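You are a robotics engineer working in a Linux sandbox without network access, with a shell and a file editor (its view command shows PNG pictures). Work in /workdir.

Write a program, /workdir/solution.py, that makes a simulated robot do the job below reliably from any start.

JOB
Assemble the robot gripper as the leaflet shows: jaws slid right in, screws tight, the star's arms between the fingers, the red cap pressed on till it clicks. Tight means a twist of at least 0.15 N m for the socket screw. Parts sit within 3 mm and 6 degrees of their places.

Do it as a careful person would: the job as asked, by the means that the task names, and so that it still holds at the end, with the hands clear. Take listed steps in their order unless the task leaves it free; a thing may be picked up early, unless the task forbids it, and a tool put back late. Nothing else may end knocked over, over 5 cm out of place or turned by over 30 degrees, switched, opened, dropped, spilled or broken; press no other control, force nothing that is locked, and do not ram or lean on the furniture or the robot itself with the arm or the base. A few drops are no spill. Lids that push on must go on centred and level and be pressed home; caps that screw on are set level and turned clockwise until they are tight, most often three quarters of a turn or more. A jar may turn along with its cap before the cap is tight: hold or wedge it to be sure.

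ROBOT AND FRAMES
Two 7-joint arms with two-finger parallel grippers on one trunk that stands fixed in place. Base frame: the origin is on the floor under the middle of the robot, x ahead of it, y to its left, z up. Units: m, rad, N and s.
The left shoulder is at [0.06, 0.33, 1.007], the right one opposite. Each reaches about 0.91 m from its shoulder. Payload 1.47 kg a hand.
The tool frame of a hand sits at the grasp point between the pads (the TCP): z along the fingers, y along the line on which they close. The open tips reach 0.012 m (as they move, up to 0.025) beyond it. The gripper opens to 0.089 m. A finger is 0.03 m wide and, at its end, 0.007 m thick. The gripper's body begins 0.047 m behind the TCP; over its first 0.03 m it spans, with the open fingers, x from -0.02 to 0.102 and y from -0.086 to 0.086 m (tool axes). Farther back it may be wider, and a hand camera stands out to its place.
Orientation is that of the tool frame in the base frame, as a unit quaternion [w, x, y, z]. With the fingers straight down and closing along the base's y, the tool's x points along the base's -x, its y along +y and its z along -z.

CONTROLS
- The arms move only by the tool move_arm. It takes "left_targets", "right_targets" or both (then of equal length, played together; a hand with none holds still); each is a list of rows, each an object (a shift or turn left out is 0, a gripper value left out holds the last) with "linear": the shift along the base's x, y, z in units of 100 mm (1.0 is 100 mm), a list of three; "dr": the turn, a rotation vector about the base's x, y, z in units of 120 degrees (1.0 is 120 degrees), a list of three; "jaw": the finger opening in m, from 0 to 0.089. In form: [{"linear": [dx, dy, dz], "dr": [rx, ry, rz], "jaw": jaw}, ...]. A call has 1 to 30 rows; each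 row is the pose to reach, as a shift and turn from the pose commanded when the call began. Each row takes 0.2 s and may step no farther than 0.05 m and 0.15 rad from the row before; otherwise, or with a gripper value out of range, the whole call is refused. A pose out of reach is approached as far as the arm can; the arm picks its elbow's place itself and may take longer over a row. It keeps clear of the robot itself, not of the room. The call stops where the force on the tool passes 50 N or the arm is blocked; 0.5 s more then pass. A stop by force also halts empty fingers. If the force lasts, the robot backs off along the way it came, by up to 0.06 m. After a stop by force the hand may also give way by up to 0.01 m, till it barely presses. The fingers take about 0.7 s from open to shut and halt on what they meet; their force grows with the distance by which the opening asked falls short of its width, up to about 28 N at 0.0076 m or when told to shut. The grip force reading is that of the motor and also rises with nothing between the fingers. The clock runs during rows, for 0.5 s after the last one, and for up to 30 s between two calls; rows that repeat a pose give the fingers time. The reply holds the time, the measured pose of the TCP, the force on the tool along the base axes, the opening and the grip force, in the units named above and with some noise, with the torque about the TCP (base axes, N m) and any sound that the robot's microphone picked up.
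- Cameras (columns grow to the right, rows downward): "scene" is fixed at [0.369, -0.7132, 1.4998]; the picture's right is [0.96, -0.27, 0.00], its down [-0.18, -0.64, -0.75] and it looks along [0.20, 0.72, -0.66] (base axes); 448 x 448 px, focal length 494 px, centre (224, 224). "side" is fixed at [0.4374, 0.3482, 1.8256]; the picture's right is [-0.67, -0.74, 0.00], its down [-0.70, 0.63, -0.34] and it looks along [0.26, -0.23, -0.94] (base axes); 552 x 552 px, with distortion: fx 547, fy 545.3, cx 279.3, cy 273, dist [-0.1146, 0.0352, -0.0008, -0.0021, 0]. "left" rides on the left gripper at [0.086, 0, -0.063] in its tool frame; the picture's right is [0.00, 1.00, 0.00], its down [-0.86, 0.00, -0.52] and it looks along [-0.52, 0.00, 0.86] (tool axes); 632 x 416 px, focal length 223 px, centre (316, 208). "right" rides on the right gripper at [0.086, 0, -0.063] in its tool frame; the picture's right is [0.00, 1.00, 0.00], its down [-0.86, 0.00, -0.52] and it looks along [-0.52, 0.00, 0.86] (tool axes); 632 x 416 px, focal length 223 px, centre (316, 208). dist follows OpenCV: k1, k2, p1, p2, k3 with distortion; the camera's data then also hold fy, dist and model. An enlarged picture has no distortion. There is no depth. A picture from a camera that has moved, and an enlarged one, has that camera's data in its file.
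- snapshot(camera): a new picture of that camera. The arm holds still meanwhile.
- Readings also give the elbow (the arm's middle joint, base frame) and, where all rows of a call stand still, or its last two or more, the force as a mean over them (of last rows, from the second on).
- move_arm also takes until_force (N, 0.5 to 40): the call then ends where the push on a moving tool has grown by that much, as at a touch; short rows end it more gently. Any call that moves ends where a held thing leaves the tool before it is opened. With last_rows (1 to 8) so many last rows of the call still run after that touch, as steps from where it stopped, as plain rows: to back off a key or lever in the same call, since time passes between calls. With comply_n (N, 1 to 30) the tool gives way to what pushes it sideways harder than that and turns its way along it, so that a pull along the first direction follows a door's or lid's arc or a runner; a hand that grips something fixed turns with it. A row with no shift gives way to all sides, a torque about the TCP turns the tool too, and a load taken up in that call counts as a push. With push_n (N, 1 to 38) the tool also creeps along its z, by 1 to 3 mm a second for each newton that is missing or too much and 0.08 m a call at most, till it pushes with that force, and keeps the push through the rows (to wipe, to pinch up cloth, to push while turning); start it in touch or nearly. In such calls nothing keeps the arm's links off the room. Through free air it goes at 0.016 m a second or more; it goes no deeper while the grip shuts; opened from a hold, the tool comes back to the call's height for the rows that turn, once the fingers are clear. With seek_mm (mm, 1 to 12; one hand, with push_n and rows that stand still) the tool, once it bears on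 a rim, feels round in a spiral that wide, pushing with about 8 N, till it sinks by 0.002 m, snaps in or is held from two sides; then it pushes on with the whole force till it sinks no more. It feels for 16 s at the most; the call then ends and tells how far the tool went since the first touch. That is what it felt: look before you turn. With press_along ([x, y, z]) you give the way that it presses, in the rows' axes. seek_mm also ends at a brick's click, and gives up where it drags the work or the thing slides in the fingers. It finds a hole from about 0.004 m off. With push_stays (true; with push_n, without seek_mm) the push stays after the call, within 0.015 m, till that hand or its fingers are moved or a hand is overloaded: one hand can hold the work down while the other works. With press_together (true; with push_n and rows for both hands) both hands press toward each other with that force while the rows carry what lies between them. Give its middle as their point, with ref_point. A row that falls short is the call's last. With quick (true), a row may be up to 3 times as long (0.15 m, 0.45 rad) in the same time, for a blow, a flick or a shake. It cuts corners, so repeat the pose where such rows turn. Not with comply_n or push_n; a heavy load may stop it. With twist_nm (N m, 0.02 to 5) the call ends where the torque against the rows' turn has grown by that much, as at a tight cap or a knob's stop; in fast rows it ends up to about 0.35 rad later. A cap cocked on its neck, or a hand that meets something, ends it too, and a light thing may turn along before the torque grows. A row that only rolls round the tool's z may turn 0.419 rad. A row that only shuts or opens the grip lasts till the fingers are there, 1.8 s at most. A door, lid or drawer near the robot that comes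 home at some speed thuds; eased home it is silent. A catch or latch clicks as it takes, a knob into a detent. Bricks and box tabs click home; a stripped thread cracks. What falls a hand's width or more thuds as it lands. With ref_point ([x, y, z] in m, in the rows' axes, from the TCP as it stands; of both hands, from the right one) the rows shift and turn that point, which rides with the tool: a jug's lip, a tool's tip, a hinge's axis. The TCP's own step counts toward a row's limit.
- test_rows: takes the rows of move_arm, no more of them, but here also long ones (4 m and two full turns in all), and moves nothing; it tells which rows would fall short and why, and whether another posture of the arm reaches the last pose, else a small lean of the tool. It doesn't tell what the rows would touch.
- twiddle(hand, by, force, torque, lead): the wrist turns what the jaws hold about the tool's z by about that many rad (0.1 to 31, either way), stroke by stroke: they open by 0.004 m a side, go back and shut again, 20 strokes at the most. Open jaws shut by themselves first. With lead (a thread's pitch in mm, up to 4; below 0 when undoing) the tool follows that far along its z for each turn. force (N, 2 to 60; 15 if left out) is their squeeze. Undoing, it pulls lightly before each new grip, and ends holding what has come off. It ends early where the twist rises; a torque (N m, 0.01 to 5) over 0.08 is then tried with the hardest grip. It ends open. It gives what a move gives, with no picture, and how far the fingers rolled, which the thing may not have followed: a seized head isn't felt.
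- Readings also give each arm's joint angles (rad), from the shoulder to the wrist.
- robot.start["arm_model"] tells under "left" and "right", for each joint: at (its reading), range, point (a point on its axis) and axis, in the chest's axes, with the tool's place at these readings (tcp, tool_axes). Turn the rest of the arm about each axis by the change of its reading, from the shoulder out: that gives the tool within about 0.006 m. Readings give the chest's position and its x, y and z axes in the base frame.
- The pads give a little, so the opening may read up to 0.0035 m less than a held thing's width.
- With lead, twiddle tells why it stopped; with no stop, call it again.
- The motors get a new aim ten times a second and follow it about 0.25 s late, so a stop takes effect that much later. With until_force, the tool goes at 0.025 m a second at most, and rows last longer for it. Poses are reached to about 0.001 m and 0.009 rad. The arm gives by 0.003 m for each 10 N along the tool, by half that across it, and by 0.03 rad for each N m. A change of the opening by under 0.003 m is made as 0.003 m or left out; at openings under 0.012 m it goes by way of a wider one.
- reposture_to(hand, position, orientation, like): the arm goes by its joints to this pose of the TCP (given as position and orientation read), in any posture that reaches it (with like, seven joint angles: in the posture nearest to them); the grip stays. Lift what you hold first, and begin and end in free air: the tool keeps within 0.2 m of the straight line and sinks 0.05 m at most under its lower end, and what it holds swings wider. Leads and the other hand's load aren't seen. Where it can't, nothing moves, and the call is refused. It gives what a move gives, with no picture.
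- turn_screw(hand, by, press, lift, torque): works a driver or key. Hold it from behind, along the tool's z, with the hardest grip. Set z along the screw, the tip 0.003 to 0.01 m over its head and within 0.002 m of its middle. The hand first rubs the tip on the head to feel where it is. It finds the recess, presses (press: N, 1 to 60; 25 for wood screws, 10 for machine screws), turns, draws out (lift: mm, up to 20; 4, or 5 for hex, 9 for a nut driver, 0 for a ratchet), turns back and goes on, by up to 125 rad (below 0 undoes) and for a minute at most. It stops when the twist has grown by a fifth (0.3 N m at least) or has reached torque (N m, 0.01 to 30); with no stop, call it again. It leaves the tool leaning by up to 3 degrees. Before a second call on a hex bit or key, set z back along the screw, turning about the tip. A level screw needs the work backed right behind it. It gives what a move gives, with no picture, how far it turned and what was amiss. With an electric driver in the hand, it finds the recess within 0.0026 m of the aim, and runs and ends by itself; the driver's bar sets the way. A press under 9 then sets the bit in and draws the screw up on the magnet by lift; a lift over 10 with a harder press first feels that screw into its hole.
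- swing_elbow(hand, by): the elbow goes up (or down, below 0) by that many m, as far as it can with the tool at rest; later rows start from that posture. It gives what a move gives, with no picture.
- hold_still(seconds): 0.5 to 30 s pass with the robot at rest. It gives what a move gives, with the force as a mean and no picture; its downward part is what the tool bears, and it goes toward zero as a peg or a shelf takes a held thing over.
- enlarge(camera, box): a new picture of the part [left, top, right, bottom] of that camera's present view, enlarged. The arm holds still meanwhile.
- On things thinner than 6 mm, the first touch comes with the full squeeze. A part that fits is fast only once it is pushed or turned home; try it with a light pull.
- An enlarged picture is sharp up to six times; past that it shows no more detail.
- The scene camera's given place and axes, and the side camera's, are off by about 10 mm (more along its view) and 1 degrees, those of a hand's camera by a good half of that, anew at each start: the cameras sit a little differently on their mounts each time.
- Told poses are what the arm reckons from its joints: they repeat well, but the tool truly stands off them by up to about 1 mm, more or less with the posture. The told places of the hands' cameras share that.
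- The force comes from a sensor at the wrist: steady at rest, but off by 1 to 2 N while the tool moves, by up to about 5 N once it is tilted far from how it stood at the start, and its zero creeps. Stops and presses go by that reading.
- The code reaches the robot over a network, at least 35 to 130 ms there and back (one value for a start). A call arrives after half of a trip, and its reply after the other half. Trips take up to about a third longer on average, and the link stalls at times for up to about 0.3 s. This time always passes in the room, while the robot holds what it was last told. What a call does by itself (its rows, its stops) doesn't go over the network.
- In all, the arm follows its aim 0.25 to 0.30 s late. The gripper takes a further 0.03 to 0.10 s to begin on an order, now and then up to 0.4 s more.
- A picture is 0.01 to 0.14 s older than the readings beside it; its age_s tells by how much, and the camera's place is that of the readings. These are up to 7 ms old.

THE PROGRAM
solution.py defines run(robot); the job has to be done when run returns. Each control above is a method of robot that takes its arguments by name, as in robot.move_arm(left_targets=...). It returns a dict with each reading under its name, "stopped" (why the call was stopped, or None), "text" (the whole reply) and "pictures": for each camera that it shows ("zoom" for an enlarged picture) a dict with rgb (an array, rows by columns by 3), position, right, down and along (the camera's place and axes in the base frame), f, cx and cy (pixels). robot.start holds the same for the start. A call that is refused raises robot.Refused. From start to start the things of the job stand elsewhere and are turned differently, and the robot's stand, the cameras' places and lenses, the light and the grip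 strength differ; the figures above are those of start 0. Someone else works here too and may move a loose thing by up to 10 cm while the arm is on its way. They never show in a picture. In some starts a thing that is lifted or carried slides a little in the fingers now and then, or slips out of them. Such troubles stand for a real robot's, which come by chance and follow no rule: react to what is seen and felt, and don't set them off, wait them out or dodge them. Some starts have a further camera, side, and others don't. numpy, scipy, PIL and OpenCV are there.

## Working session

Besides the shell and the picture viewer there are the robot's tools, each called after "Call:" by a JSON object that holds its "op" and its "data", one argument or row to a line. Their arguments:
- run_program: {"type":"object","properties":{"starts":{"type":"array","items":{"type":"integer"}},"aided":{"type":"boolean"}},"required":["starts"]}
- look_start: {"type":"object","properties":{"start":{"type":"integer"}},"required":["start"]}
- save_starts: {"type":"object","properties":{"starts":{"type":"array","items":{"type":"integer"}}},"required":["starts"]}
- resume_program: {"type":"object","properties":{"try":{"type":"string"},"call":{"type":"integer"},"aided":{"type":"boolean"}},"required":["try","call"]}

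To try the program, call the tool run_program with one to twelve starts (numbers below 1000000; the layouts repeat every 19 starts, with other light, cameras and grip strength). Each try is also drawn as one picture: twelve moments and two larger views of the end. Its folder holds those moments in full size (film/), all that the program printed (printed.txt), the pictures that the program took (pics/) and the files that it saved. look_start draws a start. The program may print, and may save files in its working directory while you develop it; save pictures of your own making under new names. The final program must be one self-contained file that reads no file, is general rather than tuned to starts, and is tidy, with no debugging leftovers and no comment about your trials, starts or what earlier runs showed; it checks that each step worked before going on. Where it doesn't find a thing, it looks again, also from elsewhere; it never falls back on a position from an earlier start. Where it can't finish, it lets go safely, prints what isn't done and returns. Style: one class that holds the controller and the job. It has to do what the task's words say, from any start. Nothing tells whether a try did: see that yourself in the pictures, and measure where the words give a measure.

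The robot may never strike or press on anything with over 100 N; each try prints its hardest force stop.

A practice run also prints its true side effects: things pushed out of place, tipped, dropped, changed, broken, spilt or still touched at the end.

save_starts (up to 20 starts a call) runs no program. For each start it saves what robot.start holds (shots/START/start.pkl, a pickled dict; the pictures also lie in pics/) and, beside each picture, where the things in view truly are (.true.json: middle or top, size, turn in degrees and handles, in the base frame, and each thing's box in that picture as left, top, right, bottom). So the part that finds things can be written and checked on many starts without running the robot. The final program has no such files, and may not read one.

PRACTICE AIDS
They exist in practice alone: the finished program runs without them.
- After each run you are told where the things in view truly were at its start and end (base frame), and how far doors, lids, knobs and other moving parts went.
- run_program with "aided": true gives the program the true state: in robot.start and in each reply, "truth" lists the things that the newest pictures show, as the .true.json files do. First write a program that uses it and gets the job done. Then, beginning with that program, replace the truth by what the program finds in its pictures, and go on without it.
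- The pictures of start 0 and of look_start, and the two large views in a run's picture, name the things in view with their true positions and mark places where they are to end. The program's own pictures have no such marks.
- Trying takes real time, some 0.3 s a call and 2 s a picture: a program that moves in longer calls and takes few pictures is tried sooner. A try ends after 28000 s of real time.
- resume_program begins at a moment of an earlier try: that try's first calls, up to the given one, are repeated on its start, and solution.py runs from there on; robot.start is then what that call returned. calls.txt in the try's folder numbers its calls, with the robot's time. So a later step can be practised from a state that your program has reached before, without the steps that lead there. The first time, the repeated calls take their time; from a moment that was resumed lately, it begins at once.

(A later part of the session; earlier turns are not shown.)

```bash
cd /workdir && cat src/g_handle.py
```

```text
    # ------------------------------------------------------------ measuring things

    def look_at(self, arm, shape, place, margin=0.01):
        return self.look(arm, carry(place, grid(*zip(shape.low - margin, shape.high + margin))))

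    def viewpoint(self, arm, point, yaw, aside):
        """A handy pose over the skyline, near the given yaw, from which the camera looks down on a point."""
        choices = []
        for turn in np.arange(-6, 6) * 30 * DEG:
            tool = self.aloft(arm, tool_pose(point, yaw + turn))
            for _ in range(3):
                camera = tool @ arm.mount
                ray = camera[:3, :3] @ (aside, -0.45, 1)
                miss = point - camera[:3, 3] - ray * (point[2] - camera[2, 3]) / min(ray[2], -0.3)
                tool = self.aloft(arm, tool_pose(tool[:3, 3] + miss * (1, 1, 0), yaw + turn))
            room = clearance(self.clutter, carry(tool, hand_corners(20)), 0.04).min()
            choices.append((self.strain(arm, tool) + 0.3 * abs(turn) + 8 * (1 + tool[2, 2]) - 100 * room, tool))
        return min(choices, key=lambda choice: choice[0])[1]

    def measure(self, arm, shape, place, yaw, others):
        """Looks closely at a loose thing from two sides. Gives its pose, the match and the views."""
        middle, views = carry(place, shape.middle), []
        for aside in (-0.3, 0.3):
            self.travel(arm, self.viewpoint(arm, middle, yaw, aside))
            yaw = lean_and_yaw(arm.tool)[1]
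            views.append(self.look_at(arm, shape, place, 0.012))
        first = place #DEV
        place, match = fit_loose(views, shape, place, others)
        self.note("  inspect", [k for k, m in self.models.items() if m is shape][0], (place - first)[:3, 3] / MM, match, norm(turn_between(place, first)) / DEG) #DEV
        self.show(views, shape, place) #DEV
        return place, match, views

    def inspect(self, arm, thing, yaw):
        """Measures a loose thing before it is taken. Fails if it isn't where it was."""
        shape, others = thing.shape, self.scene(thing)
        place, match, views = self.measure(arm, shape, thing.place, yaw, others)
        if match < 0.3:
            raise RuntimeError(f"the {thing.kind} is not where it was")
        sunk = self.bench - lowest(shape, place)
        if sunk > -3.5 * MM and clearance(others, carry(raised(place, sunk), shape.skin)).min() > -1 * MM:
            self.shift_frame(arm, UP * np.clip(sunk / 2, -1 * MM, 1 * MM), views)
            place = fit_place(views, shape, raised(place, sunk), (1, 1, 0, 0, 0, 1), (0.7, 0.4), others)[0]
        self.note("  sunk", sunk / MM, lowest(shape, place) - self.bench) #DEV
        thing.place = place

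    def measure_grip(self, arm):
        """Measures how the held thing sits in the fingers; it may have slid or swung between them."""
        shape, expected = arm.held.shape, arm.tool @ arm.grip
        if arm.held.kind == "key" and shows_tip(arm.grip, arm.opening):
            self.measure_key(arm, self.look(arm, carry(expected, square(0.018, 0.018))))
            return
        view = self.look_at(arm, shape, expected)
        pads, others = arm.tool @ pose(UP * (tip_reach(arm.opening) - 4 * MM)), self.scene(arm.held)
        place, match = fit_place([view], shape, expected, (0.5, 0.4, 0.25, 0.7, 2, 0.7), (1, 0.5, 0.25), others, pads)
        first = match #DEV
        if match < 0.6:
            coarse = shrunk(view, 200 / view.f)
            slides = grid(np.arange(-12, 12.1, 0.8), [0], np.arange(-8, 20, 0.8)) * MM @ arm.tool[:3, :3].T
            starts = [best_match([coarse], shape, [pads @ mm(ry=pitch) @ inv(pads) @ expected], slides)
                      for pitch in (0, -6, 6, -12, 12, -20, 20, -30, 30)]
            for _, start in starts[:1] + sorted(starts[1:], key=lambda each: -each[0])[:2]:
                slid, better = fit_place([view], shape, start, (2, 0.4, 2, 0.7, 3, 0.7), (1, 0.5, 0.25), others, pads)
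                if better > match + 0.08:
                    place, match = slid, better
        self.note("  grip", self.apart(pads, expected, place), first, match, arm.opening) #DEV
        self.show([view], shape, place) #DEV
        if match < 0.25:
            raise self.failure(arm, arm.tool, f"the {arm.held.kind} sits askew in the fingers")
        arm.grip = inv(arm.tool) @ place

    def take_bearings(self, arm):
        """A view of the assembly, by which the hand's place is set right."""
        view = self.look(arm, carry(self.body.place, np.array([(x, y, z) for x, y in arc(0.064, 0, 360)
                                                                for z in (0.07, 0.125)] + [UP * 0.16])))
        place, match = fit_place([view], self.body.shape, self.body.place, (1.5, 1.5, 1.5, 0, 0, 0),
                                 (1.5, 0.7, 0.3, 0.2), self.scene(self.body))
        self.note("  bearings", (self.body.place - place)[:3, 3] / MM, match, arm.base_error / MM) #DEV
        if match > 0.35:
            self.shift_frame(arm, (self.body.place - place)[:3, 3], [view])
        return view

    def locate(self, views, thing, wide=False):
        """Measures a fitted thing, which has some play on its seat. Gives the match."""
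        others = self.scene(thing, *[arm.held for arm in self.arms.values()])
        starts = [thing.place]
        if wide:
            starts += [thing.place @ stray for stray in STRAYS.get(thing.kind, ())]
        fits = [fit_place(views, thing.shape, start, PLAY[thing.kind], (1.5, 0.7, 0.3), others, start)
                for start in starts]
        place, match = max(fits, key=lambda result: result[1] + 0.08 * (result is fits[0]))
        self.note("  locate", thing.kind, self.apart(thing.place, thing.place, place), match, self.truth(thing.kind, place)) #DEV
        self.show(views, thing.shape, place, others) #DEV
        if match > 0.35:
            self.displace(thing, place @ inv(thing.place))
        return match

    def displace(self, thing, motion):
        """Notes that a thing has moved, and with it all that sits on it."""
        thing.place = rigid(motion @ thing.place)
        for other in self.things:
            if other.seat and other.seat.host is thing and other.kind != "cover":
                self.displace(other, motion)

    # ------------------------------------------------------------ handling things

    def take(self, thing, plan):
        """Closes the fingers on a thing, after a last look from just above it, if it shows from there."""
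        arm, grasp = plan.arm, plan.grasp
        back = pose(-UP * (grasp.depth + 0.01))
        self.set_opening(arm, grasp.width + 2 * plan.gap)
        self.travel(arm, plan.start @ grasp.tool @ back)
        view = self.look_at(arm, thing.shape, thing.place)
        others = self.scene(thing)
        start, match = fit_place([view], thing.shape, plan.start, (0.4, 0.4, 0.4, 0, 0, 1), (1, 0.5, 0.25), others)
        shown, whole = (len(visible_edges(view, thing.shape, start, screens)[0]) for screens in (others, ()))
        self.note("  before", self.apart(arm.tool, plan.start, start), match) #DEV
        self.show([view], thing.shape, start) #DEV
        tool = start @ grasp.tool
        if match < 0.33 and shown > 0.3 * whole:
            raise self.failure(arm, tool, f"the {thing.kind} is not where it was")
        if self.move(arm, tool @ back, tool, step=0.004, until_force=5):
            self.note("  touched", self.apart(arm.tool, tool, arm.tool), arm.force) #DEV
            if norm((tool - arm.tool)[:3, 3]) > max(0.4 * grasp.depth, 2.5 * MM):
                self.go(arm, tool @ back)
                raise self.failure(arm, tool, f"the fingers met something beside the {thing.kind}")
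            self.go(arm, raised(self.aim(arm), 0.7 * MM))
        self.set_opening(arm, 0)
        self.note("  closed", arm.opening, grasp.width, arm.force, self.apart(arm.tool, tool, arm.tool)) #DEV
        if not -4.5 * MM < arm.opening - grasp.width < 2 * MM:
            self.set_opening(arm, grasp.width + 2 * plan.gap)
            raise self.failure(arm, tool, f"the fingers did not close on the {thing.kind}")
        thing.place = start @ plan.likeness
        arm.held, arm.grip = thing, inv(arm.tool) @ thing.place

    def lift(self, arm, height=BERTH):
        self.go(arm, raised(self.aim(arm), height), step=0.007)

    def let_go(self, arm, wider=5 * MM):
        """Opens the fingers a little and takes them up and off the thing."""
        thing = arm.held
        thing.place, arm.held = arm.tool @ arm.grip, None
        self.set_opening(arm, arm.opening + wider)
        rise = carry(thing.place, thing.shape.hull)[:, 2].max() + 0.012 - carry(arm.tool, hand_corners(20))[:, 2].min()
        clear = raised(self.aim(arm), rise)
        self.arrive(arm, clear, self.aloft(arm, clear), step=0.012)

    def shifted_to(self, arm, point):
        """The aim that takes the held thing's foot to a point by a shift alone, which leaves its lean as measured."""
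        return pose(point - (arm.tool @ arm.grip - arm.tool + self.aim(arm))[:3, 3]) @ self.aim(arm)

    def set_down(self, arm, place):
        """Lowers the held thing to a place till it touches, and lets go."""
        self.travel(arm, raised(place, 0.03) @ inv(arm.grip))
        with contextlib.suppress(RuntimeError):
            self.measure_grip(arm)
        tool = place @ inv(arm.grip)
        self.go(arm, raised(tool, 0.02))
        self.move(arm, raised(tool, -1.5 * MM), step=1.5 * MM, until_force=3)
        tips_over = all(place[2, :3] @ rest.place[2, :3] < 0.8 for rest in arm.held.shape.rests)
        self.let_go(arm, 30 * MM if tips_over else 5 * MM)
        self.stock_known &= not tips_over

    def leave(self, arm, seat, place):
        """Leaves the held thing at a stop."""
        if seat:
            self.insert(arm, seat)
            self.let_go(arm)
        else:
            self.set_down(arm, place)

    def put_aside(self, arm):
        """Leaves the held thing at the stop that suits the way it now sits in the fingers."""
        stops, obstacles = self.stops(arm.held), self.scene(arm.held)
        grasps = [Record(tool=inv(arm.grip), width=arm.opening, depth=0)]
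        strain, crowding = self.rough_costs(grasps, stops, obstacles, 2.5 * MM)
        costs = strain[HANDS.index(arm.name)]
        costs = costs + self.proven(costs, crowding, grasps, stops, obstacles, 2.5 * MM)
        if np.isfinite(costs.min()):
            self.leave(arm, *stops[costs.argmin()])

    def lay_down(self, arm):
        """Lowers the held thing onto a free spot, however it hangs in the fingers, and lets go."""
        spot = self.free_spots(arm.held)[1 + HANDS.index(arm.name)]
        tool = tool_pose(spot, heading(spot - arm.shoulder) + np.pi)
        tool = raised(tool, max(tip_reach(arm.opening), spot[2] - lowest(arm.held.shape, tool @ arm.grip)))
        self.travel(arm, raised(tool, 0.04))
        self.move(arm, raised(tool, -0.02), step=2 * MM, until_force=3)
        self.let_go(arm, 20 * MM)

    def release_place(self, seat):
        """Where a part is let go: on its seat, but for the sleeve, which the fingers can't follow into the bore.
        A screw has play enough to lean a little toward the robot, which helps to reach a far seat."""
        place = raised(seat.host.place @ seat.offset, {"sleeve": SLEEVE_FALL, "jaw": 0.5 * MM}.get(seat.kind, 0))
        if seat.kind != "screw":
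            return place
        away = min(norm((place[:3, 3] - arm.shoulder)[:2]) for arm in self.arms.values())
        return nudged(place, turn=(0, np.interp(away, (0.66, 0.7), (0, -3 * DEG)), 0), pivot=carry(place, UP * 0.01))

    def insert(self, arm, seat):
        """Slides the held part onto its seat. Where it catches, it backs off, measures and tries a little aside."""
        depth = seat.depth - SLEEVE_FALL * (seat.kind == "sleeve")
        way = -np.eye(3)[0 if seat.kind == "jaw" else 2]

        def place_at(short):
            return self.release_place(seat) @ pose(-way * short)

        def is_in():
            return norm((arm.tool @ arm.grip - place_at(0))[:3, 3]) < SEATS[seat.kind][3] * MM

        self.travel(arm, place_at(depth + HOVER) @ inv(arm.grip))
        for aside in {"sleeve": SIDESTEPS + SLEEVE_AIM, "key": 2.2 * SIDESTEPS}.get(seat.kind, SIDESTEPS):
            self.measure_grip(arm)
            view = self.take_bearings(arm) if seat.host.fitted else self.look_at(arm, seat.host.shape, seat.host.place)
            if seat.host is not self.body:
                self.locate([view], seat.host)
            aside = aside[0] * (UP if seat.kind == "jaw" else arm.tool[:3, 0]) + aside[1] * arm.tool[:3, 1]
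            self.arrive(arm, place_at(depth + 0.004) @ inv(arm.grip))
            steps = np.r_[np.arange(depth + 0.002, depth - 0.004, -1.2 * MM), np.arange(depth - 0.004, 0.002, -2.5 * MM),
                          1 * MM, 0, 0 if seat.kind == "sleeve" else -1.2 * MM]
            free = arm.force #DEV
            self.play(arm, [self.shifted_to(arm, place_at(short)[:3, 3] + aside * short / depth) for short in steps],
                      until_force=7)
            self.note("  insert", bool(self.reply["stopped"]), self.apart(place_at(0), place_at(0), arm.tool @ arm.grip), arm.force - free, self.sounds()) #DEV
            if not is_in() and seat.kind != "key":
                with contextlib.suppress(RuntimeError):
                    self.measure_grip(arm)
            if is_in():
                return
            self.arrive(arm, self.shifted_to(arm, place_at(depth + 0.008)[:3, 3]), step=0.006)
        raise self.failure(arm, arm.tool, f"the {seat.kind} does not go in")
```

Call:
{"op": "run_program", "data": {
  "starts": [4,16,7,18,5,8,13,0]
}}

```text
start 4: the program ran to its end; ended at 1852 s after 803 calls; force stops 0; side effects: none; picture: runs/033_start4/film.png
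truly, at the start (base frame, m): bronze guide sleeve middle [0.757, 0.412, 0.752], turned -26.0 degrees; piston middle [0.831, 0.175, 0.796], turned -164.0 degrees; blue chip cover middle [0.565, 0.072, 0.748], turned 90.0 degrees; black base jaw middle [0.615, 0.221, 0.755], turned -30.0 degrees; dowel pin middle [0.736, -0.34, 0.751], turned -102.0 degrees; aluminium finger middle [0.73, 0.183, 0.771], turned 121.0 degrees; black base jaw middle [0.552, 0.295, 0.755], turned 107.0 degrees; dowel pin middle [0.739, -0.171, 0.751], turned -67.0 degrees; aluminium finger middle [0.773, 0.312, 0.771], turned -162.0 degrees; black base jaw middle [0.57, 0.415, 0.755], turned -126.0 degrees; dowel pin middle [0.492, 0.089, 0.751], turned 72.0 degrees; aluminium finger middle [0.718, 0.301, 0.771], turned -105.0 degrees; brass pusher star middle [0.714, -0.322, 0.747], turned -56.0 degrees; socket screw middle [0.615, -0.155, 0.758], turned -90.0 degrees; socket screw middle [0.615, -0.195, 0.758], turned -90.0 degrees; socket screw middle [0.615, -0.235, 0.758], turned -90.0 degrees
truly, at the end (base frame, m): bronze guide sleeve middle [0.71, 0.049, 0.792], turned -163.0 degrees; piston middle [0.71, 0.049, 0.835], turned 121.0 degrees; blue chip cover middle [0.709, 0.049, 0.832], turned -100.0 degrees; black base jaw middle [0.691, 0.015, 0.821], turned -120.0 degrees; dowel pin middle [0.764, 0.049, 0.836], turned -16.0 degrees; aluminium finger middle [0.688, 0.011, 0.868], turned -121.0 degrees; black base jaw middle [0.749, 0.05, 0.821], turned 0.0 degrees; dowel pin middle [0.683, 0.003, 0.836], turned -92.0 degrees; aluminium finger middle [0.688, 0.088, 0.868], turned 120.0 degrees; black base jaw middle [0.691, 0.083, 0.821], turned 120.0 degrees; dowel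 pin middle [0.684, 0.096, 0.836], turned 80.0 degrees; aluminium finger middle [0.756, 0.049, 0.868], turned 3.0 degrees; brass pusher star middle [0.714, -0.322, 0.747], turned -56.0 degrees; socket screw middle [0.731, 0.052, 0.848], turned -157.0 degrees; socket screw middle [0.693, 0.02, 0.85], turned -135.0 degrees; socket screw middle [0.747, 0.048, 0.85], turned 110.0 degrees
Setback: the screw slipped out of the fingers
Setback: no screw is in sight and within reach
Setback: no screw is in sight and within reach
Setback: no screw is in sight and within reach
Setback: no screw is in sight and within reach
Setback: no screw is in sight and within reach
Setback: no screw is in sight and within reach
Not done: put the screw in place, tighten the screws, put the star in place, put the cap in place, check the assembly

start 16: the program ran to its end; ended at 2346 s after 1020 calls; force stops 0; side effects: none; picture: runs/033_start16/film.png
truly, at the start (base frame, m): bronze guide sleeve middle [0.388, 0.252, 0.752], turned 164.0 degrees; piston middle [0.441, -0.041, 0.796], turned 68.0 degrees; blue chip cover middle [0.51, -0.499, 0.748], turned 2.0 degrees; black base jaw middle [0.477, 0.022, 0.755], turned -13.0 degrees; dowel pin middle [0.635, -0.412, 0.751], turned 41.0 degrees; aluminium finger middle [0.547, -0.014, 0.771], turned -34.0 degrees; black base jaw middle [0.46, 0.119, 0.755], turned 151.0 degrees; dowel pin middle [0.565, -0.405, 0.751], turned 78.0 degrees; aluminium finger middle [0.633, 0.021, 0.771], turned 88.0 degrees; black base jaw middle [0.558, 0.264, 0.755], turned -152.0 degrees; dowel pin middle [0.446, -0.482, 0.751], turned 142.0 degrees; aluminium finger middle [0.547, 0.15, 0.771], turned 135.0 degrees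; brass pusher star middle [0.619, -0.543, 0.747], turned -101.0 degrees; socket screw middle [0.465, -0.355, 0.758], turned -90.0 degrees; socket screw middle [0.465, -0.395, 0.758], turned -90.0 degrees; socket screw middle [0.465, -0.435, 0.758], turned -90.0 degrees
truly, at the end (base frame, m): bronze guide sleeve middle [0.56, -0.151, 0.792], turned -131.0 degrees; piston middle [0.561, -0.151, 0.835], turned 48.0 degrees; blue chip cover middle [0.561, -0.151, 0.832], turned -45.0 degrees; black base jaw middle [0.599, -0.151, 0.821], turned 0.0 degrees; dowel pin middle [0.533, -0.196, 0.836], turned 122.0 degrees; aluminium finger middle [0.538, -0.114, 0.868], turned 120.0 degrees; black base jaw middle [0.54, -0.184, 0.821], turned -121.0 degrees; dowel pin middle [0.614, -0.151, 0.836], turned 145.0 degrees; aluminium finger middle [0.605, -0.151, 0.868], turned 1.0 degrees; black base jaw middle [0.541, -0.118, 0.821], turned 120.0 degrees; dowel pin middle [0.534, -0.106, 0.836], turned -142.0 degrees; aluminium finger middle [0.538, -0.189, 0.868], turned -121.0 degrees; brass pusher star middle [0.548, -0.152, 0.875], turned -90.0 degrees; socket screw middle [0.543, -0.18, 0.844], turned 52.0 degrees; socket screw middle [0.544, -0.122, 0.844], turned -63.0 degrees; socket screw middle [0.594, -0.151, 0.844], turned 11.0 degrees
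Setback: the jaw slipped out of the fingers
Setback: the cap slipped out of the fingers
Setback: the cap slipped out of the fingers
Setback: the cap is not where it was
The gripper is assembled.

start 7: the program ran to its end; ended at 2733 s after 1261 calls; force stops 0; side effects: none; picture: runs/033_start7/film.png
truly, at the start (base frame, m): bronze guide sleeve middle [0.581, -0.009, 0.752], turned 73.0 degrees; piston middle [0.828, 0.218, 0.796], turned 16.0 degrees; blue chip cover middle [0.84, 0.05, 0.748], turned -2.0 degrees; black base jaw middle [0.596, 0.126, 0.755], turned -10.0 degrees; dowel pin middle [0.538, -0.309, 0.751], turned -124.0 degrees; aluminium finger middle [0.729, 0.123, 0.771], turned 11.0 degrees; black base jaw middle [0.59, 0.204, 0.755], turned 143.0 degrees; dowel pin middle [0.497, -0.101, 0.751], turned 97.0 degrees; aluminium finger middle [0.746, 0.232, 0.771], turned 100.0 degrees; black base jaw middle [0.626, 0.299, 0.755], turned -105.0 degrees; dowel pin middle [0.76, -0.296, 0.751], turned -64.0 degrees; aluminium finger middle [0.71, 0.339, 0.771], turned -120.0 degrees; brass pusher star middle [0.701, -0.406, 0.747], turned -92.0 degrees; socket screw middle [0.615, -0.255, 0.758], turned -90.0 degrees; socket screw middle [0.615, -0.295, 0.758], turned -90.0 degrees; socket screw middle [0.615, -0.335, 0.758], turned -90.0 degrees
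truly, at the end (base frame, m): bronze guide sleeve middle [0.71, -0.051, 0.792], turned -53.0 degrees; piston middle [0.709, -0.05, 0.835], turned -49.0 degrees; blue chip cover middle [0.71, -0.051, 0.832], turned -68.0 degrees; black base jaw middle [0.69, -0.084, 0.821], turned -120.0 degrees; dowel pin middle [0.684, -0.005, 0.836], turned 38.0 degrees; aluminium finger middle [0.755, -0.05, 0.868], turned 2.0 degrees; black base jaw middle [0.75, -0.05, 0.821], turned 1.0 degrees; dowel pin middle [0.683, -0.097, 0.836], turned 91.0 degrees; aluminium finger middle [0.688, -0.013, 0.868], turned 120.0 degrees; black base jaw middle [0.691, -0.017, 0.821], turned 119.0 degrees; dowel pin middle [0.764, -0.05, 0.836], turned 33.0 degrees; aluminium finger middle [0.688, -0.089, 0.868], turned -121.0 degrees; brass pusher star middle [0.716, -0.061, 0.875], turned 31.0 degrees; socket screw middle [0.745, -0.05, 0.844], turned 111.0 degrees; socket screw middle [0.693, -0.079, 0.844], turned 43.0 degrees; socket screw middle [0.693, -0.021, 0.844], turned -74.0 degrees
Setback: the cap is not where it was
The gripper is assembled.

start 18: the program ran to its end; ended at 2504 s after 946 calls; force stops 0; side effects: none; picture: runs/033_start18/film.png
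truly, at the start (base frame, m): bronze guide sleeve middle [0.77, 0.151, 0.752], turned -27.0 degrees; piston middle [0.688, 0.153, 0.796], turned -32.0 degrees; blue chip cover middle [0.757, -0.057, 0.748], turned 18.0 degrees; black base jaw middle [0.532, 0.067, 0.755], turned 64.0 degrees; dowel pin middle [0.664, -0.183, 0.751], turned -126.0 degrees; aluminium finger middle [0.751, 0.022, 0.771], turned -68.0 degrees; black base jaw middle [0.442, 0.081, 0.755], turned 87.0 degrees; dowel pin middle [0.455, -0.147, 0.751], turned -72.0 degrees; aluminium finger middle [0.638, 0.081, 0.771], turned 129.0 degrees; black base jaw middle [0.526, 0.293, 0.755], turned -85.0 degrees; dowel pin middle [0.509, -0.218, 0.751], turned -70.0 degrees; aluminium finger middle [0.603, 0.165, 0.771], turned -83.0 degrees; brass pusher star middle [0.589, -0.422, 0.747], turned -88.0 degrees; socket screw middle [0.515, -0.305, 0.758], turned -90.0 degrees; socket screw middle [0.515, -0.345, 0.758], turned -90.0 degrees; socket screw middle [0.515, -0.385, 0.758], turned -90.0 degrees
truly, at the end (base frame, m): bronze guide sleeve middle [0.61, -0.1, 0.792], turned -66.0 degrees; piston middle [0.611, -0.1, 0.835], turned -31.0 degrees; blue chip cover middle [0.611, -0.1, 0.832], turned 115.0 degrees; black base jaw middle [0.591, -0.133, 0.821], turned -120.0 degrees; dowel pin middle [0.583, -0.146, 0.836], turned -21.0 degrees; aluminium finger middle [0.655, -0.1, 0.868], turned -4.0 degrees; black base jaw middle [0.649, -0.1, 0.821], turned -1.0 degrees; dowel pin middle [0.583, -0.054, 0.836], turned -56.0 degrees; aluminium finger middle [0.588, -0.062, 0.868], turned 120.0 degrees; black base jaw middle [0.59, -0.067, 0.821], turned 120.0 degrees; dowel pin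 middle [0.664, -0.101, 0.836], turned -136.0 degrees; aluminium finger middle [0.588, -0.138, 0.868], turned -121.0 degrees; brass pusher star middle [0.617, -0.111, 0.875], turned 31.0 degrees; socket screw middle [0.644, -0.1, 0.844], turned -15.0 degrees; socket screw middle [0.593, -0.129, 0.844], turned 64.0 degrees; socket screw middle [0.593, -0.071, 0.844], turned -60.0 degrees
Setback: the jaw slipped out of the fingers
Setback: the jaw slipped out of the fingers
The gripper is assembled.

start 5: the program ran to its end; ended at 2369 s after 994 calls; force stops 0; side effects: none; picture: runs/033_start5/film.png
truly, at the start (base frame, m): bronze guide sleeve middle [0.589, 0.022, 0.752], turned -10.0 degrees; piston middle [0.562, 0.166, 0.796], turned 78.0 degrees; blue chip cover middle [0.555, -0.188, 0.748], turned 154.0 degrees; black base jaw middle [0.375, 0.152, 0.755], turned 133.0 degrees; dowel pin middle [0.42, -0.339, 0.751], turned 56.0 degrees; aluminium finger middle [0.467, 0.194, 0.771], turned 23.0 degrees; black base jaw middle [0.315, 0.273, 0.755], turned 41.0 degrees; dowel pin middle [0.536, -0.376, 0.751], turned -71.0 degrees; aluminium finger middle [0.514, 0.25, 0.771], turned 99.0 degrees; black base jaw middle [0.31, 0.344, 0.755], turned -139.0 degrees; dowel pin middle [0.368, -0.134, 0.751], turned -117.0 degrees; aluminium finger middle [0.483, 0.309, 0.771], turned -95.0 degrees; brass pusher star middle [0.417, -0.382, 0.747], turned -68.0 degrees; socket screw middle [0.365, -0.205, 0.758], turned -90.0 degrees; socket screw middle [0.365, -0.245, 0.758], turned -90.0 degrees; socket screw middle [0.365, -0.285, 0.758], turned -90.0 degrees
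truly, at the end (base frame, m): bronze guide sleeve middle [0.46, 0.0, 0.792], turned -5.0 degrees; piston middle [0.46, 0.0, 0.835], turned 65.0 degrees; blue chip cover middle [0.46, 0.001, 0.832], turned 13.0 degrees; black base jaw middle [0.441, 0.034, 0.821], turned 120.0 degrees; aluminium finger middle [0.505, -0.001, 0.868], turned -1.0 degrees; black base jaw middle [0.499, 0.0, 0.821], turned -1.0 degrees; aluminium finger middle [0.438, 0.039, 0.868], turned 122.0 degrees; black base jaw middle [0.44, -0.033, 0.821], turned -120.0 degrees; dowel pin middle [0.433, -0.045, 0.836], turned -117.0 degrees; aluminium finger middle [0.437, -0.037, 0.868], turned -119.0 degrees; brass pusher star middle [0.466, -0.01, 0.875], turned 30.0 degrees; socket screw middle [0.443, -0.029, 0.844], turned 8.0 degrees; socket screw middle [0.494, 0.0, 0.844], turned -27.0 degrees; socket screw middle [0.443, 0.029, 0.844], turned -27.0 degrees; red retaining cap middle [0.46, 0.0, 0.89], turned -78.0 degrees; tee handle hex key middle [0.565, -0.275, 0.807], turned -90.0 degrees
Setback: the jaw slipped out of the fingers
The gripper is assembled.

start 8: the program ran to its end; ended at 5309 s after 1850 calls; force stops 0; side effects: none; picture: runs/033_start8/film.png
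truly, at the start (base frame, m): bronze guide sleeve middle [0.687, 0.053, 0.752], turned 21.0 degrees; piston middle [0.725, 0.188, 0.796], turned -73.0 degrees; blue chip cover middle [0.685, -0.076, 0.748], turned -169.0 degrees; black base jaw middle [0.506, 0.116, 0.755], turned -15.0 degrees; dowel pin middle [0.381, 0.083, 0.751], turned 159.0 degrees; aluminium finger middle [0.569, 0.179, 0.771], turned -32.0 degrees; black base jaw middle [0.466, 0.22, 0.755], turned 115.0 degrees; dowel pin middle [0.431, -0.146, 0.751], turned 88.0 degrees; aluminium finger middle [0.552, 0.245, 0.771], turned 91.0 degrees; black base jaw middle [0.445, 0.344, 0.755], turned -150.0 degrees; dowel pin middle [0.61, -0.363, 0.751], turned 59.0 degrees; aluminium finger middle [0.568, 0.38, 0.771], turned 43.0 degrees; brass pusher star middle [0.526, -0.392, 0.747], turned -77.0 degrees; socket screw middle [0.465, -0.205, 0.758], turned -90.0 degrees; socket screw middle [0.465, -0.245, 0.758], turned -90.0 degrees; socket screw middle [0.47, -0.307, 0.756], turned -120.0 degrees
truly, at the end (base frame, m): bronze guide sleeve middle [0.56, 0.0, 0.792], turned 7.0 degrees; piston middle [0.56, -0.001, 0.835], turned -89.0 degrees; blue chip cover middle [0.56, 0.0, 0.832], turned 178.0 degrees; black base jaw middle [0.599, 0.0, 0.821], turned -1.0 degrees; dowel pin middle [0.534, -0.047, 0.836], turned 136.0 degrees; aluminium finger middle [0.569, 0.179, 0.771], turned -32.0 degrees; black base jaw middle [0.541, -0.034, 0.821], turned -120.0 degrees; dowel pin middle [0.562, -0.255, 0.745], turned 30.0 degrees; aluminium finger middle [0.552, 0.245, 0.771], turned 91.0 degrees; black base jaw middle [0.541, 0.033, 0.821], turned 120.0 degrees; dowel pin middle [0.613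, 0.0, 0.836], turned 126.0 degrees; aluminium finger middle [0.568, 0.38, 0.771], turned 43.0 degrees; brass pusher star middle [0.526, -0.392, 0.747], turned -77.0 degrees; socket screw middle [0.465, -0.205, 0.758], turned -90.0 degrees; socket screw middle [0.465, -0.245, 0.758], turned -90.0 degrees; socket screw middle [0.47, -0.307, 0.756], turned -120.0 degrees
Setback: the cover is not where it was
Setback: the dowel slipped out of the fingers
Setback: the dowel slipped out of the fingers
Setback: there is no way to take hold of the dowel
Setback: no dowel is in sight and within reach
Setback: the dowel slipped out of the fingers
Setback: no dowel is in sight and within reach
Setback: no dowel is in sight and within reach
Setback: no dowel is in sight and within reach
Not done: put the dowel in place, put the finger in place, put the screw in place, tighten the screws, put the star in place, put the cap in place

start 13: the program ran to its end; ended at 2163 s after 908 calls; force stops 0; side effects: none; picture: runs/033_start13/film.png
truly, at the start (base frame, m): bronze guide sleeve middle [0.485, -0.026, 0.752], turned -166.0 degrees; piston middle [0.64, 0.213, 0.796], turned -175.0 degrees; blue chip cover middle [0.697, -0.29, 0.748], turned -131.0 degrees; black base jaw middle [0.561, -0.039, 0.755], turned -2.0 degrees; dowel pin middle [0.522, -0.462, 0.751], turned -138.0 degrees; aluminium finger middle [0.492, 0.039, 0.771], turned -16.0 degrees; black base jaw middle [0.398, 0.008, 0.755], turned 99.0 degrees; dowel pin middle [0.524, -0.38, 0.751], turned 117.0 degrees; aluminium finger middle [0.644, 0.116, 0.771], turned 153.0 degrees; black base jaw middle [0.457, 0.166, 0.755], turned -156.0 degrees; dowel pin middle [0.344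, -0.442, 0.751], turned 99.0 degrees; aluminium finger middle [0.539, 0.178, 0.771], turned -33.0 degrees; brass pusher star middle [0.53, -0.522, 0.747], turned -77.0 degrees; socket screw middle [0.465, -0.355, 0.758], turned -90.0 degrees; socket screw middle [0.465, -0.395, 0.758], turned -90.0 degrees; socket screw middle [0.465, -0.435, 0.758], turned -90.0 degrees
truly, at the end (base frame, m): bronze guide sleeve middle [0.559, -0.15, 0.792], turned 173.0 degrees; piston middle [0.559, -0.15, 0.835], turned -163.0 degrees; blue chip cover middle [0.56, -0.15, 0.832], turned -131.0 degrees; black base jaw middle [0.54, -0.117, 0.821], turned 120.0 degrees; dowel pin middle [0.612, -0.15, 0.836], turned -83.0 degrees; aluminium finger middle [0.603, -0.151, 0.868], turned 1.0 degrees; black base jaw middle [0.598, -0.15, 0.821], turned 0.0 degrees; dowel pin middle [0.533, -0.104, 0.836], turned -176.0 degrees; aluminium finger middle [0.538, -0.112, 0.868], turned 121.0 degrees; black base jaw middle [0.54, -0.184, 0.821], turned -120.0 degrees; dowel pin middle [0.533, -0.196, 0.836], turned 51.0 degrees; aluminium finger middle [0.538, -0.188, 0.868], turned -119.0 degrees; brass pusher star middle [0.566, -0.161, 0.875], turned 30.0 degrees; socket screw middle [0.543, -0.121, 0.844], turned -110.0 degrees; socket screw middle [0.543, -0.18, 0.844], turned 65.0 degrees; socket screw middle [0.593, -0.15, 0.844], turned 16.0 degrees
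Setback: the jaw is not where it was
Setback: the key slipped out of the fingers
The gripper is assembled.

start 0: the program ran to its end; ended at 2688 s after 1237 calls; force stops 1, the hardest at 50 N; side effects: none; picture: runs/033_start0/film.png
truly, at the start (base frame, m): bronze guide sleeve middle [0.858, 0.381, 0.752], turned 159.0 degrees; piston middle [0.586, 0.166, 0.796], turned 48.0 degrees; blue chip cover middle [0.808, 0.148, 0.748], turned -140.0 degrees; black base jaw middle [0.505, 0.173, 0.755], turned -1.0 degrees; dowel pin middle [0.686, -0.154, 0.751], turned 35.0 degrees; aluminium finger middle [0.678, 0.248, 0.771], turned -7.0 degrees; black base jaw middle [0.485, 0.232, 0.755], turned 133.0 degrees; dowel pin middle [0.443, -0.107, 0.751], turned 35.0 degrees; aluminium finger middle [0.739, 0.216, 0.771], turned 106.0 degrees; black base jaw middle [0.527, 0.331, 0.755], turned -100.0 degrees; dowel pin middle [0.496, -0.056, 0.751], turned 56.0 degrees; aluminium finger middle [0.631, 0.308, 0.771], turned -158.0 degrees; brass pusher star middle [0.657, -0.287, 0.747], turned 142.0 degrees; socket screw middle [0.565, -0.155, 0.758], turned -90.0 degrees; socket screw middle [0.565, -0.195, 0.758], turned -90.0 degrees; socket screw middle [0.565, -0.235, 0.758], turned -90.0 degrees
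truly, at the end (base frame, m): bronze guide sleeve middle [0.66, 0.05, 0.792], turned -132.0 degrees; piston middle [0.66, 0.05, 0.835], turned 27.0 degrees; blue chip cover middle [0.66, 0.05, 0.832], turned 149.0 degrees; black base jaw middle [0.641, 0.017, 0.821], turned -120.0 degrees; dowel pin middle [0.713, 0.049, 0.836], turned 126.0 degrees; aluminium finger middle [0.638, 0.012, 0.868], turned -121.0 degrees; black base jaw middle [0.641, 0.083, 0.821], turned 118.0 degrees; dowel pin middle [0.633, 0.005, 0.836], turned 91.0 degrees; aluminium finger middle [0.704, 0.05, 0.868], turned -2.0 degrees; black base jaw middle [0.699, 0.05, 0.821], turned -1.0 degrees; dowel pin middle [0.634, 0.096, 0.836], turned 84.0 degrees; aluminium finger middle [0.638, 0.088, 0.868], turned 119.0 degrees; brass pusher star middle [0.666, 0.04, 0.875], turned 30.0 degrees; socket screw middle [0.643, 0.021, 0.844], turned -75.0 degrees; socket screw middle [0.694, 0.05, 0.844], turned 163.0 degrees; socket screw middle [0.643, 0.079, 0.844], turned 39.0 degrees
Setback: the left arm falls short of its goal
Setback: the screw slipped out of the fingers
The gripper is assembled.
```

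```bash
cd /workdir && grep -n "SETBACK\|FIT" runs/033_start8/printed.txt | cut -c1-160 | tail -50; grep -n "SETBACK" runs/033_start4/printed.txt runs/033_start0/printed.txt | cut -c1-200; grep -h "hardest press" runs/033_*/replies.txt | cut -c1-200
```

```text
(no output)
```

View /workdir/runs/033_start8/film.png

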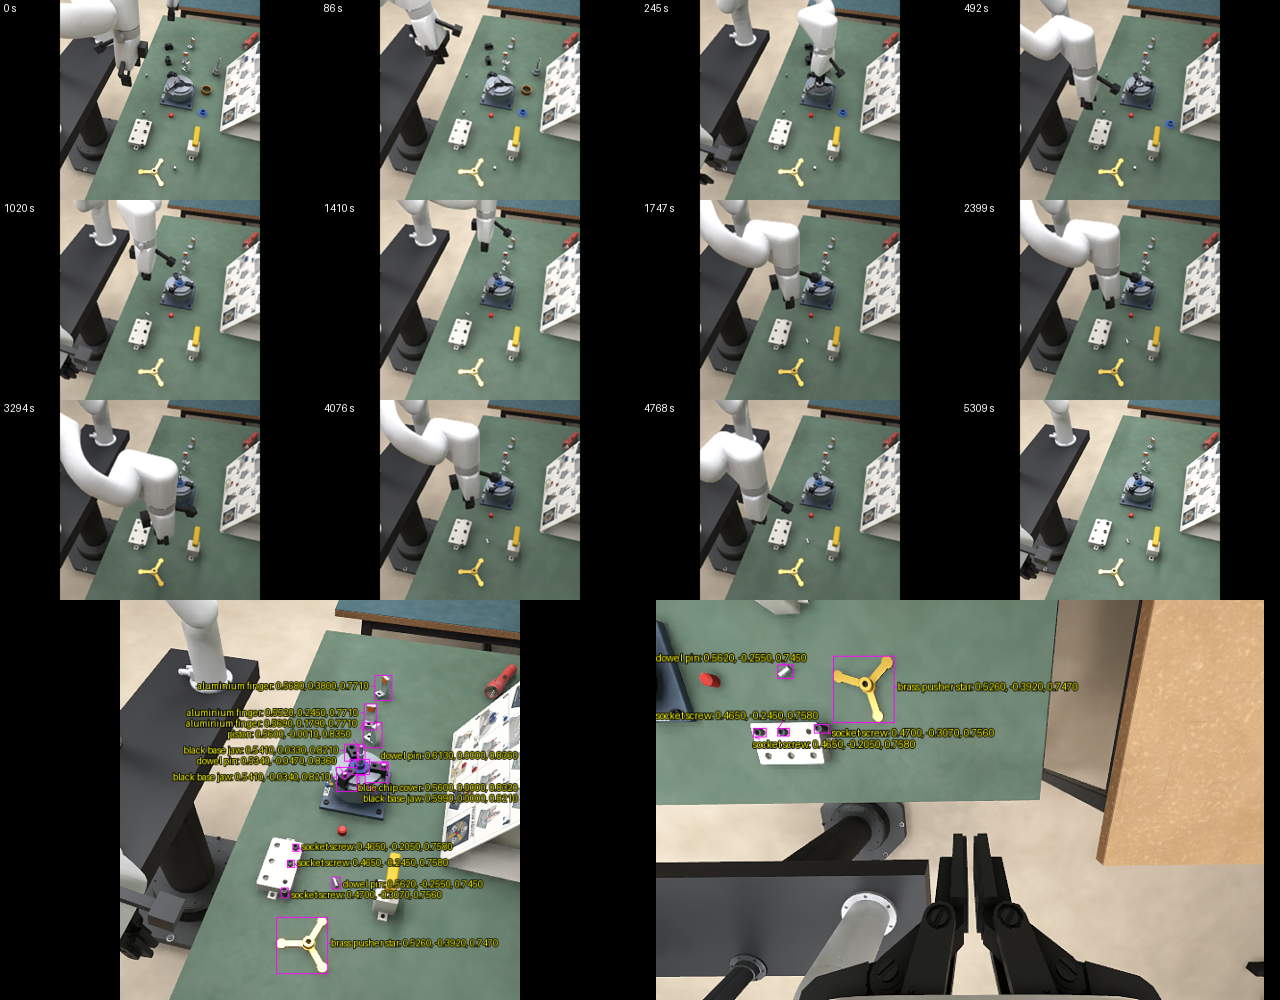

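View /workdir/runs/033_start4/film.png

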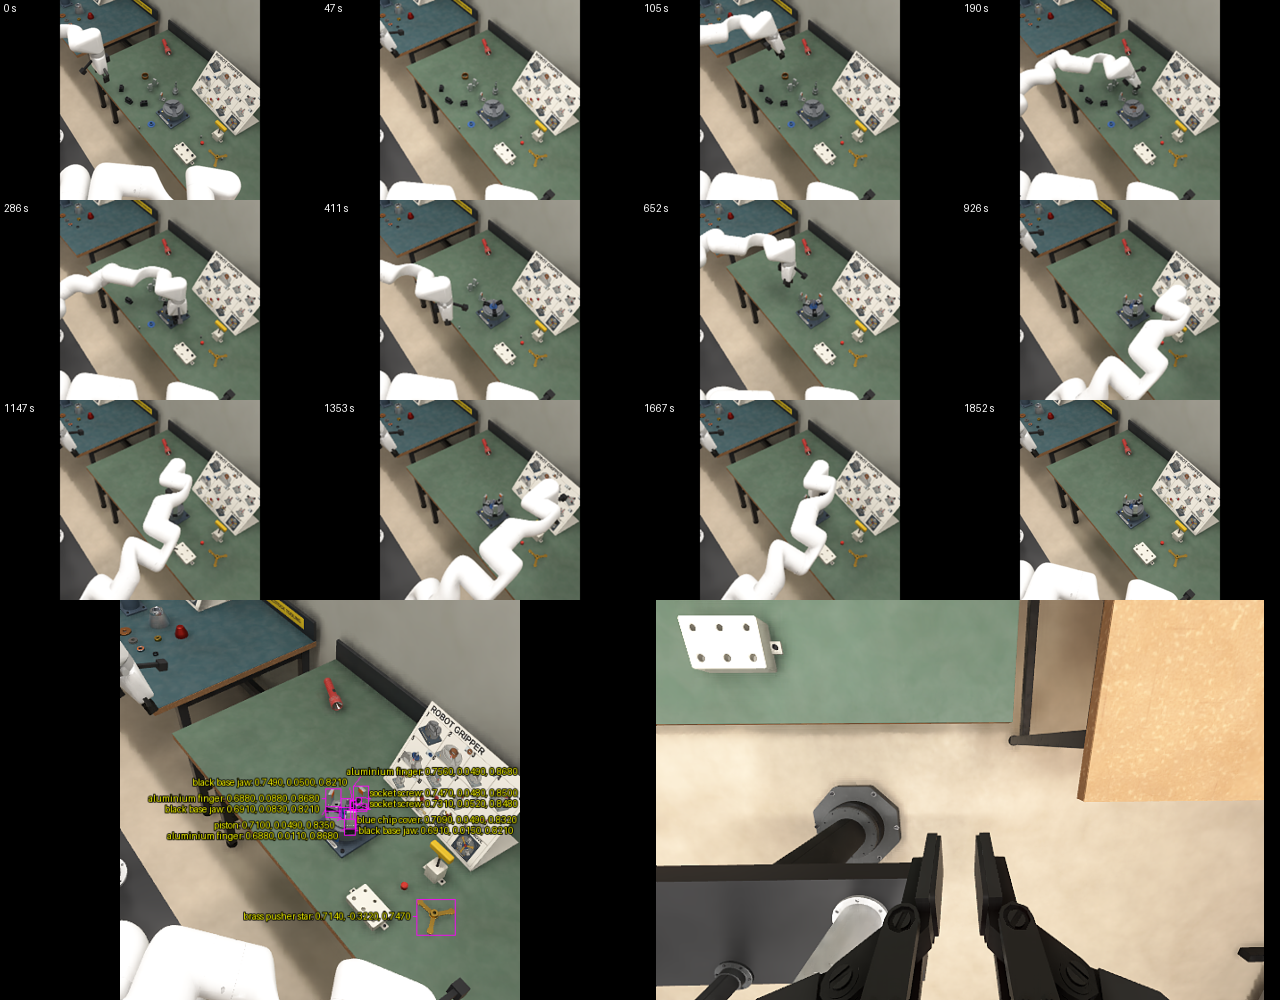

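```bash
cd /workdir && cat tools/lg.sh tools/sum.sh && sh tools/sum.sh 033 200
```

```text
awk -v a=$2 -v b=$3 '{n=substr($2,2)+0} n>=a&&n<=b' /workdir/runs/$1/out.txt | grep -vE "plan pass|CHECK|${4:-zzzz}" | sed 's/^[0-9]*s //; s/  */ /g' | cut -c1-${5:-150}
for d in /workdir/runs/$1_*; do echo "== $(basename $d)"; grep -E "FIT|INJECT|SETBACK|LOST|MEND|GIVING|Error|File|CHECK screw" $d/out.txt | sed 's/ FIT \([a-z]*\) .*\] 1.00/ \1/; s/ FIT \([a-z]*\) .*\]/ \1/; s/^[0-9]*s //; s/CHECK screw.*/T/' | tr '\n' ';' | cut -c1-${2:-1500}; echo; done
== 033_start0
#55 sleeve;#71 sleeve;#118 piston;#136 jaw;#154 jaw;#172 jaw;#191 cover;#210 dowel;#228 dowel;#246 dowel;#268 finger;#287 finger;#305 finger;#321 SETBACK the left arm falls short of its goal ;#360 fin

== 033_start13
#68 sleeve;#86 piston;#106 jaw;#128 jaw;#147 jaw;#155 SETBACK the jaw is not where it was ;#199 jaw;#217 cover;#236 dowel;#254 dowel;#272 dowel;#290 finger;#311 finger;#331 finger;#350 screw;#371 scre

== 033_start16
#60 sleeve;#80 piston;#99 jaw;#117 jaw;#128 SETBACK the jaw slipped out of the fingers ;#168 jaw;#188 jaw;#207 cover;#229 dowel;#249 dowel;#268 dowel;#286 finger;#304 finger;#323 finger;#344 screw;#36

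== 033_start18
#55 sleeve;#75 piston;#93 jaw;#105 SETBACK the jaw slipped out of the fingers ;#140 jaw;#152 SETBACK the jaw slipped out of the fingers ;#183 jaw;#204 jaw -0.0000;#221 jaw;#240 jaw -1.00;#260 jaw -0.2

== 033_start4
#53 sleeve;#72 piston;#90 jaw;#108 jaw;#126 jaw;#146 cover;#166 dowel;#184 dowel;#203 dowel;#222 finger;#241 finger;#259 finger;#275 finger;#296 screw;#321   LOST screw;#366 screw;#384 screw;#438 SETB

== 033_start5
#55 sleeve;#75 piston;#94 jaw;#113 jaw;#124 SETBACK the jaw slipped out of the fingers ;#157 jaw;#176 jaw;#195 cover;#216 dowel;#235 dowel;#254 dowel;#273 finger;#291 finger;#309 finger;#328 screw;#34

== 033_start7
#68 sleeve;#86 piston;#105 jaw;#123 jaw;#142 jaw;#159 jaw;#178 cover;#198 dowel;#217 dowel;#236 dowel;#255 finger;#274 finger;#293 finger;#313 screw;#332 screw;#351 screw;#785 T;#957 T;#1128 T;#1143 s

== 033_start8
#64 sleeve;#83 piston;#101 jaw;#119 jaw;#139 jaw;#159 cover;#168 SETBACK the cover is not where it was ;#205 cover;#225 dowel;#244 dowel;#263 dowel;#276 SETBACK the dowel slipped out of the fingers ;#
```

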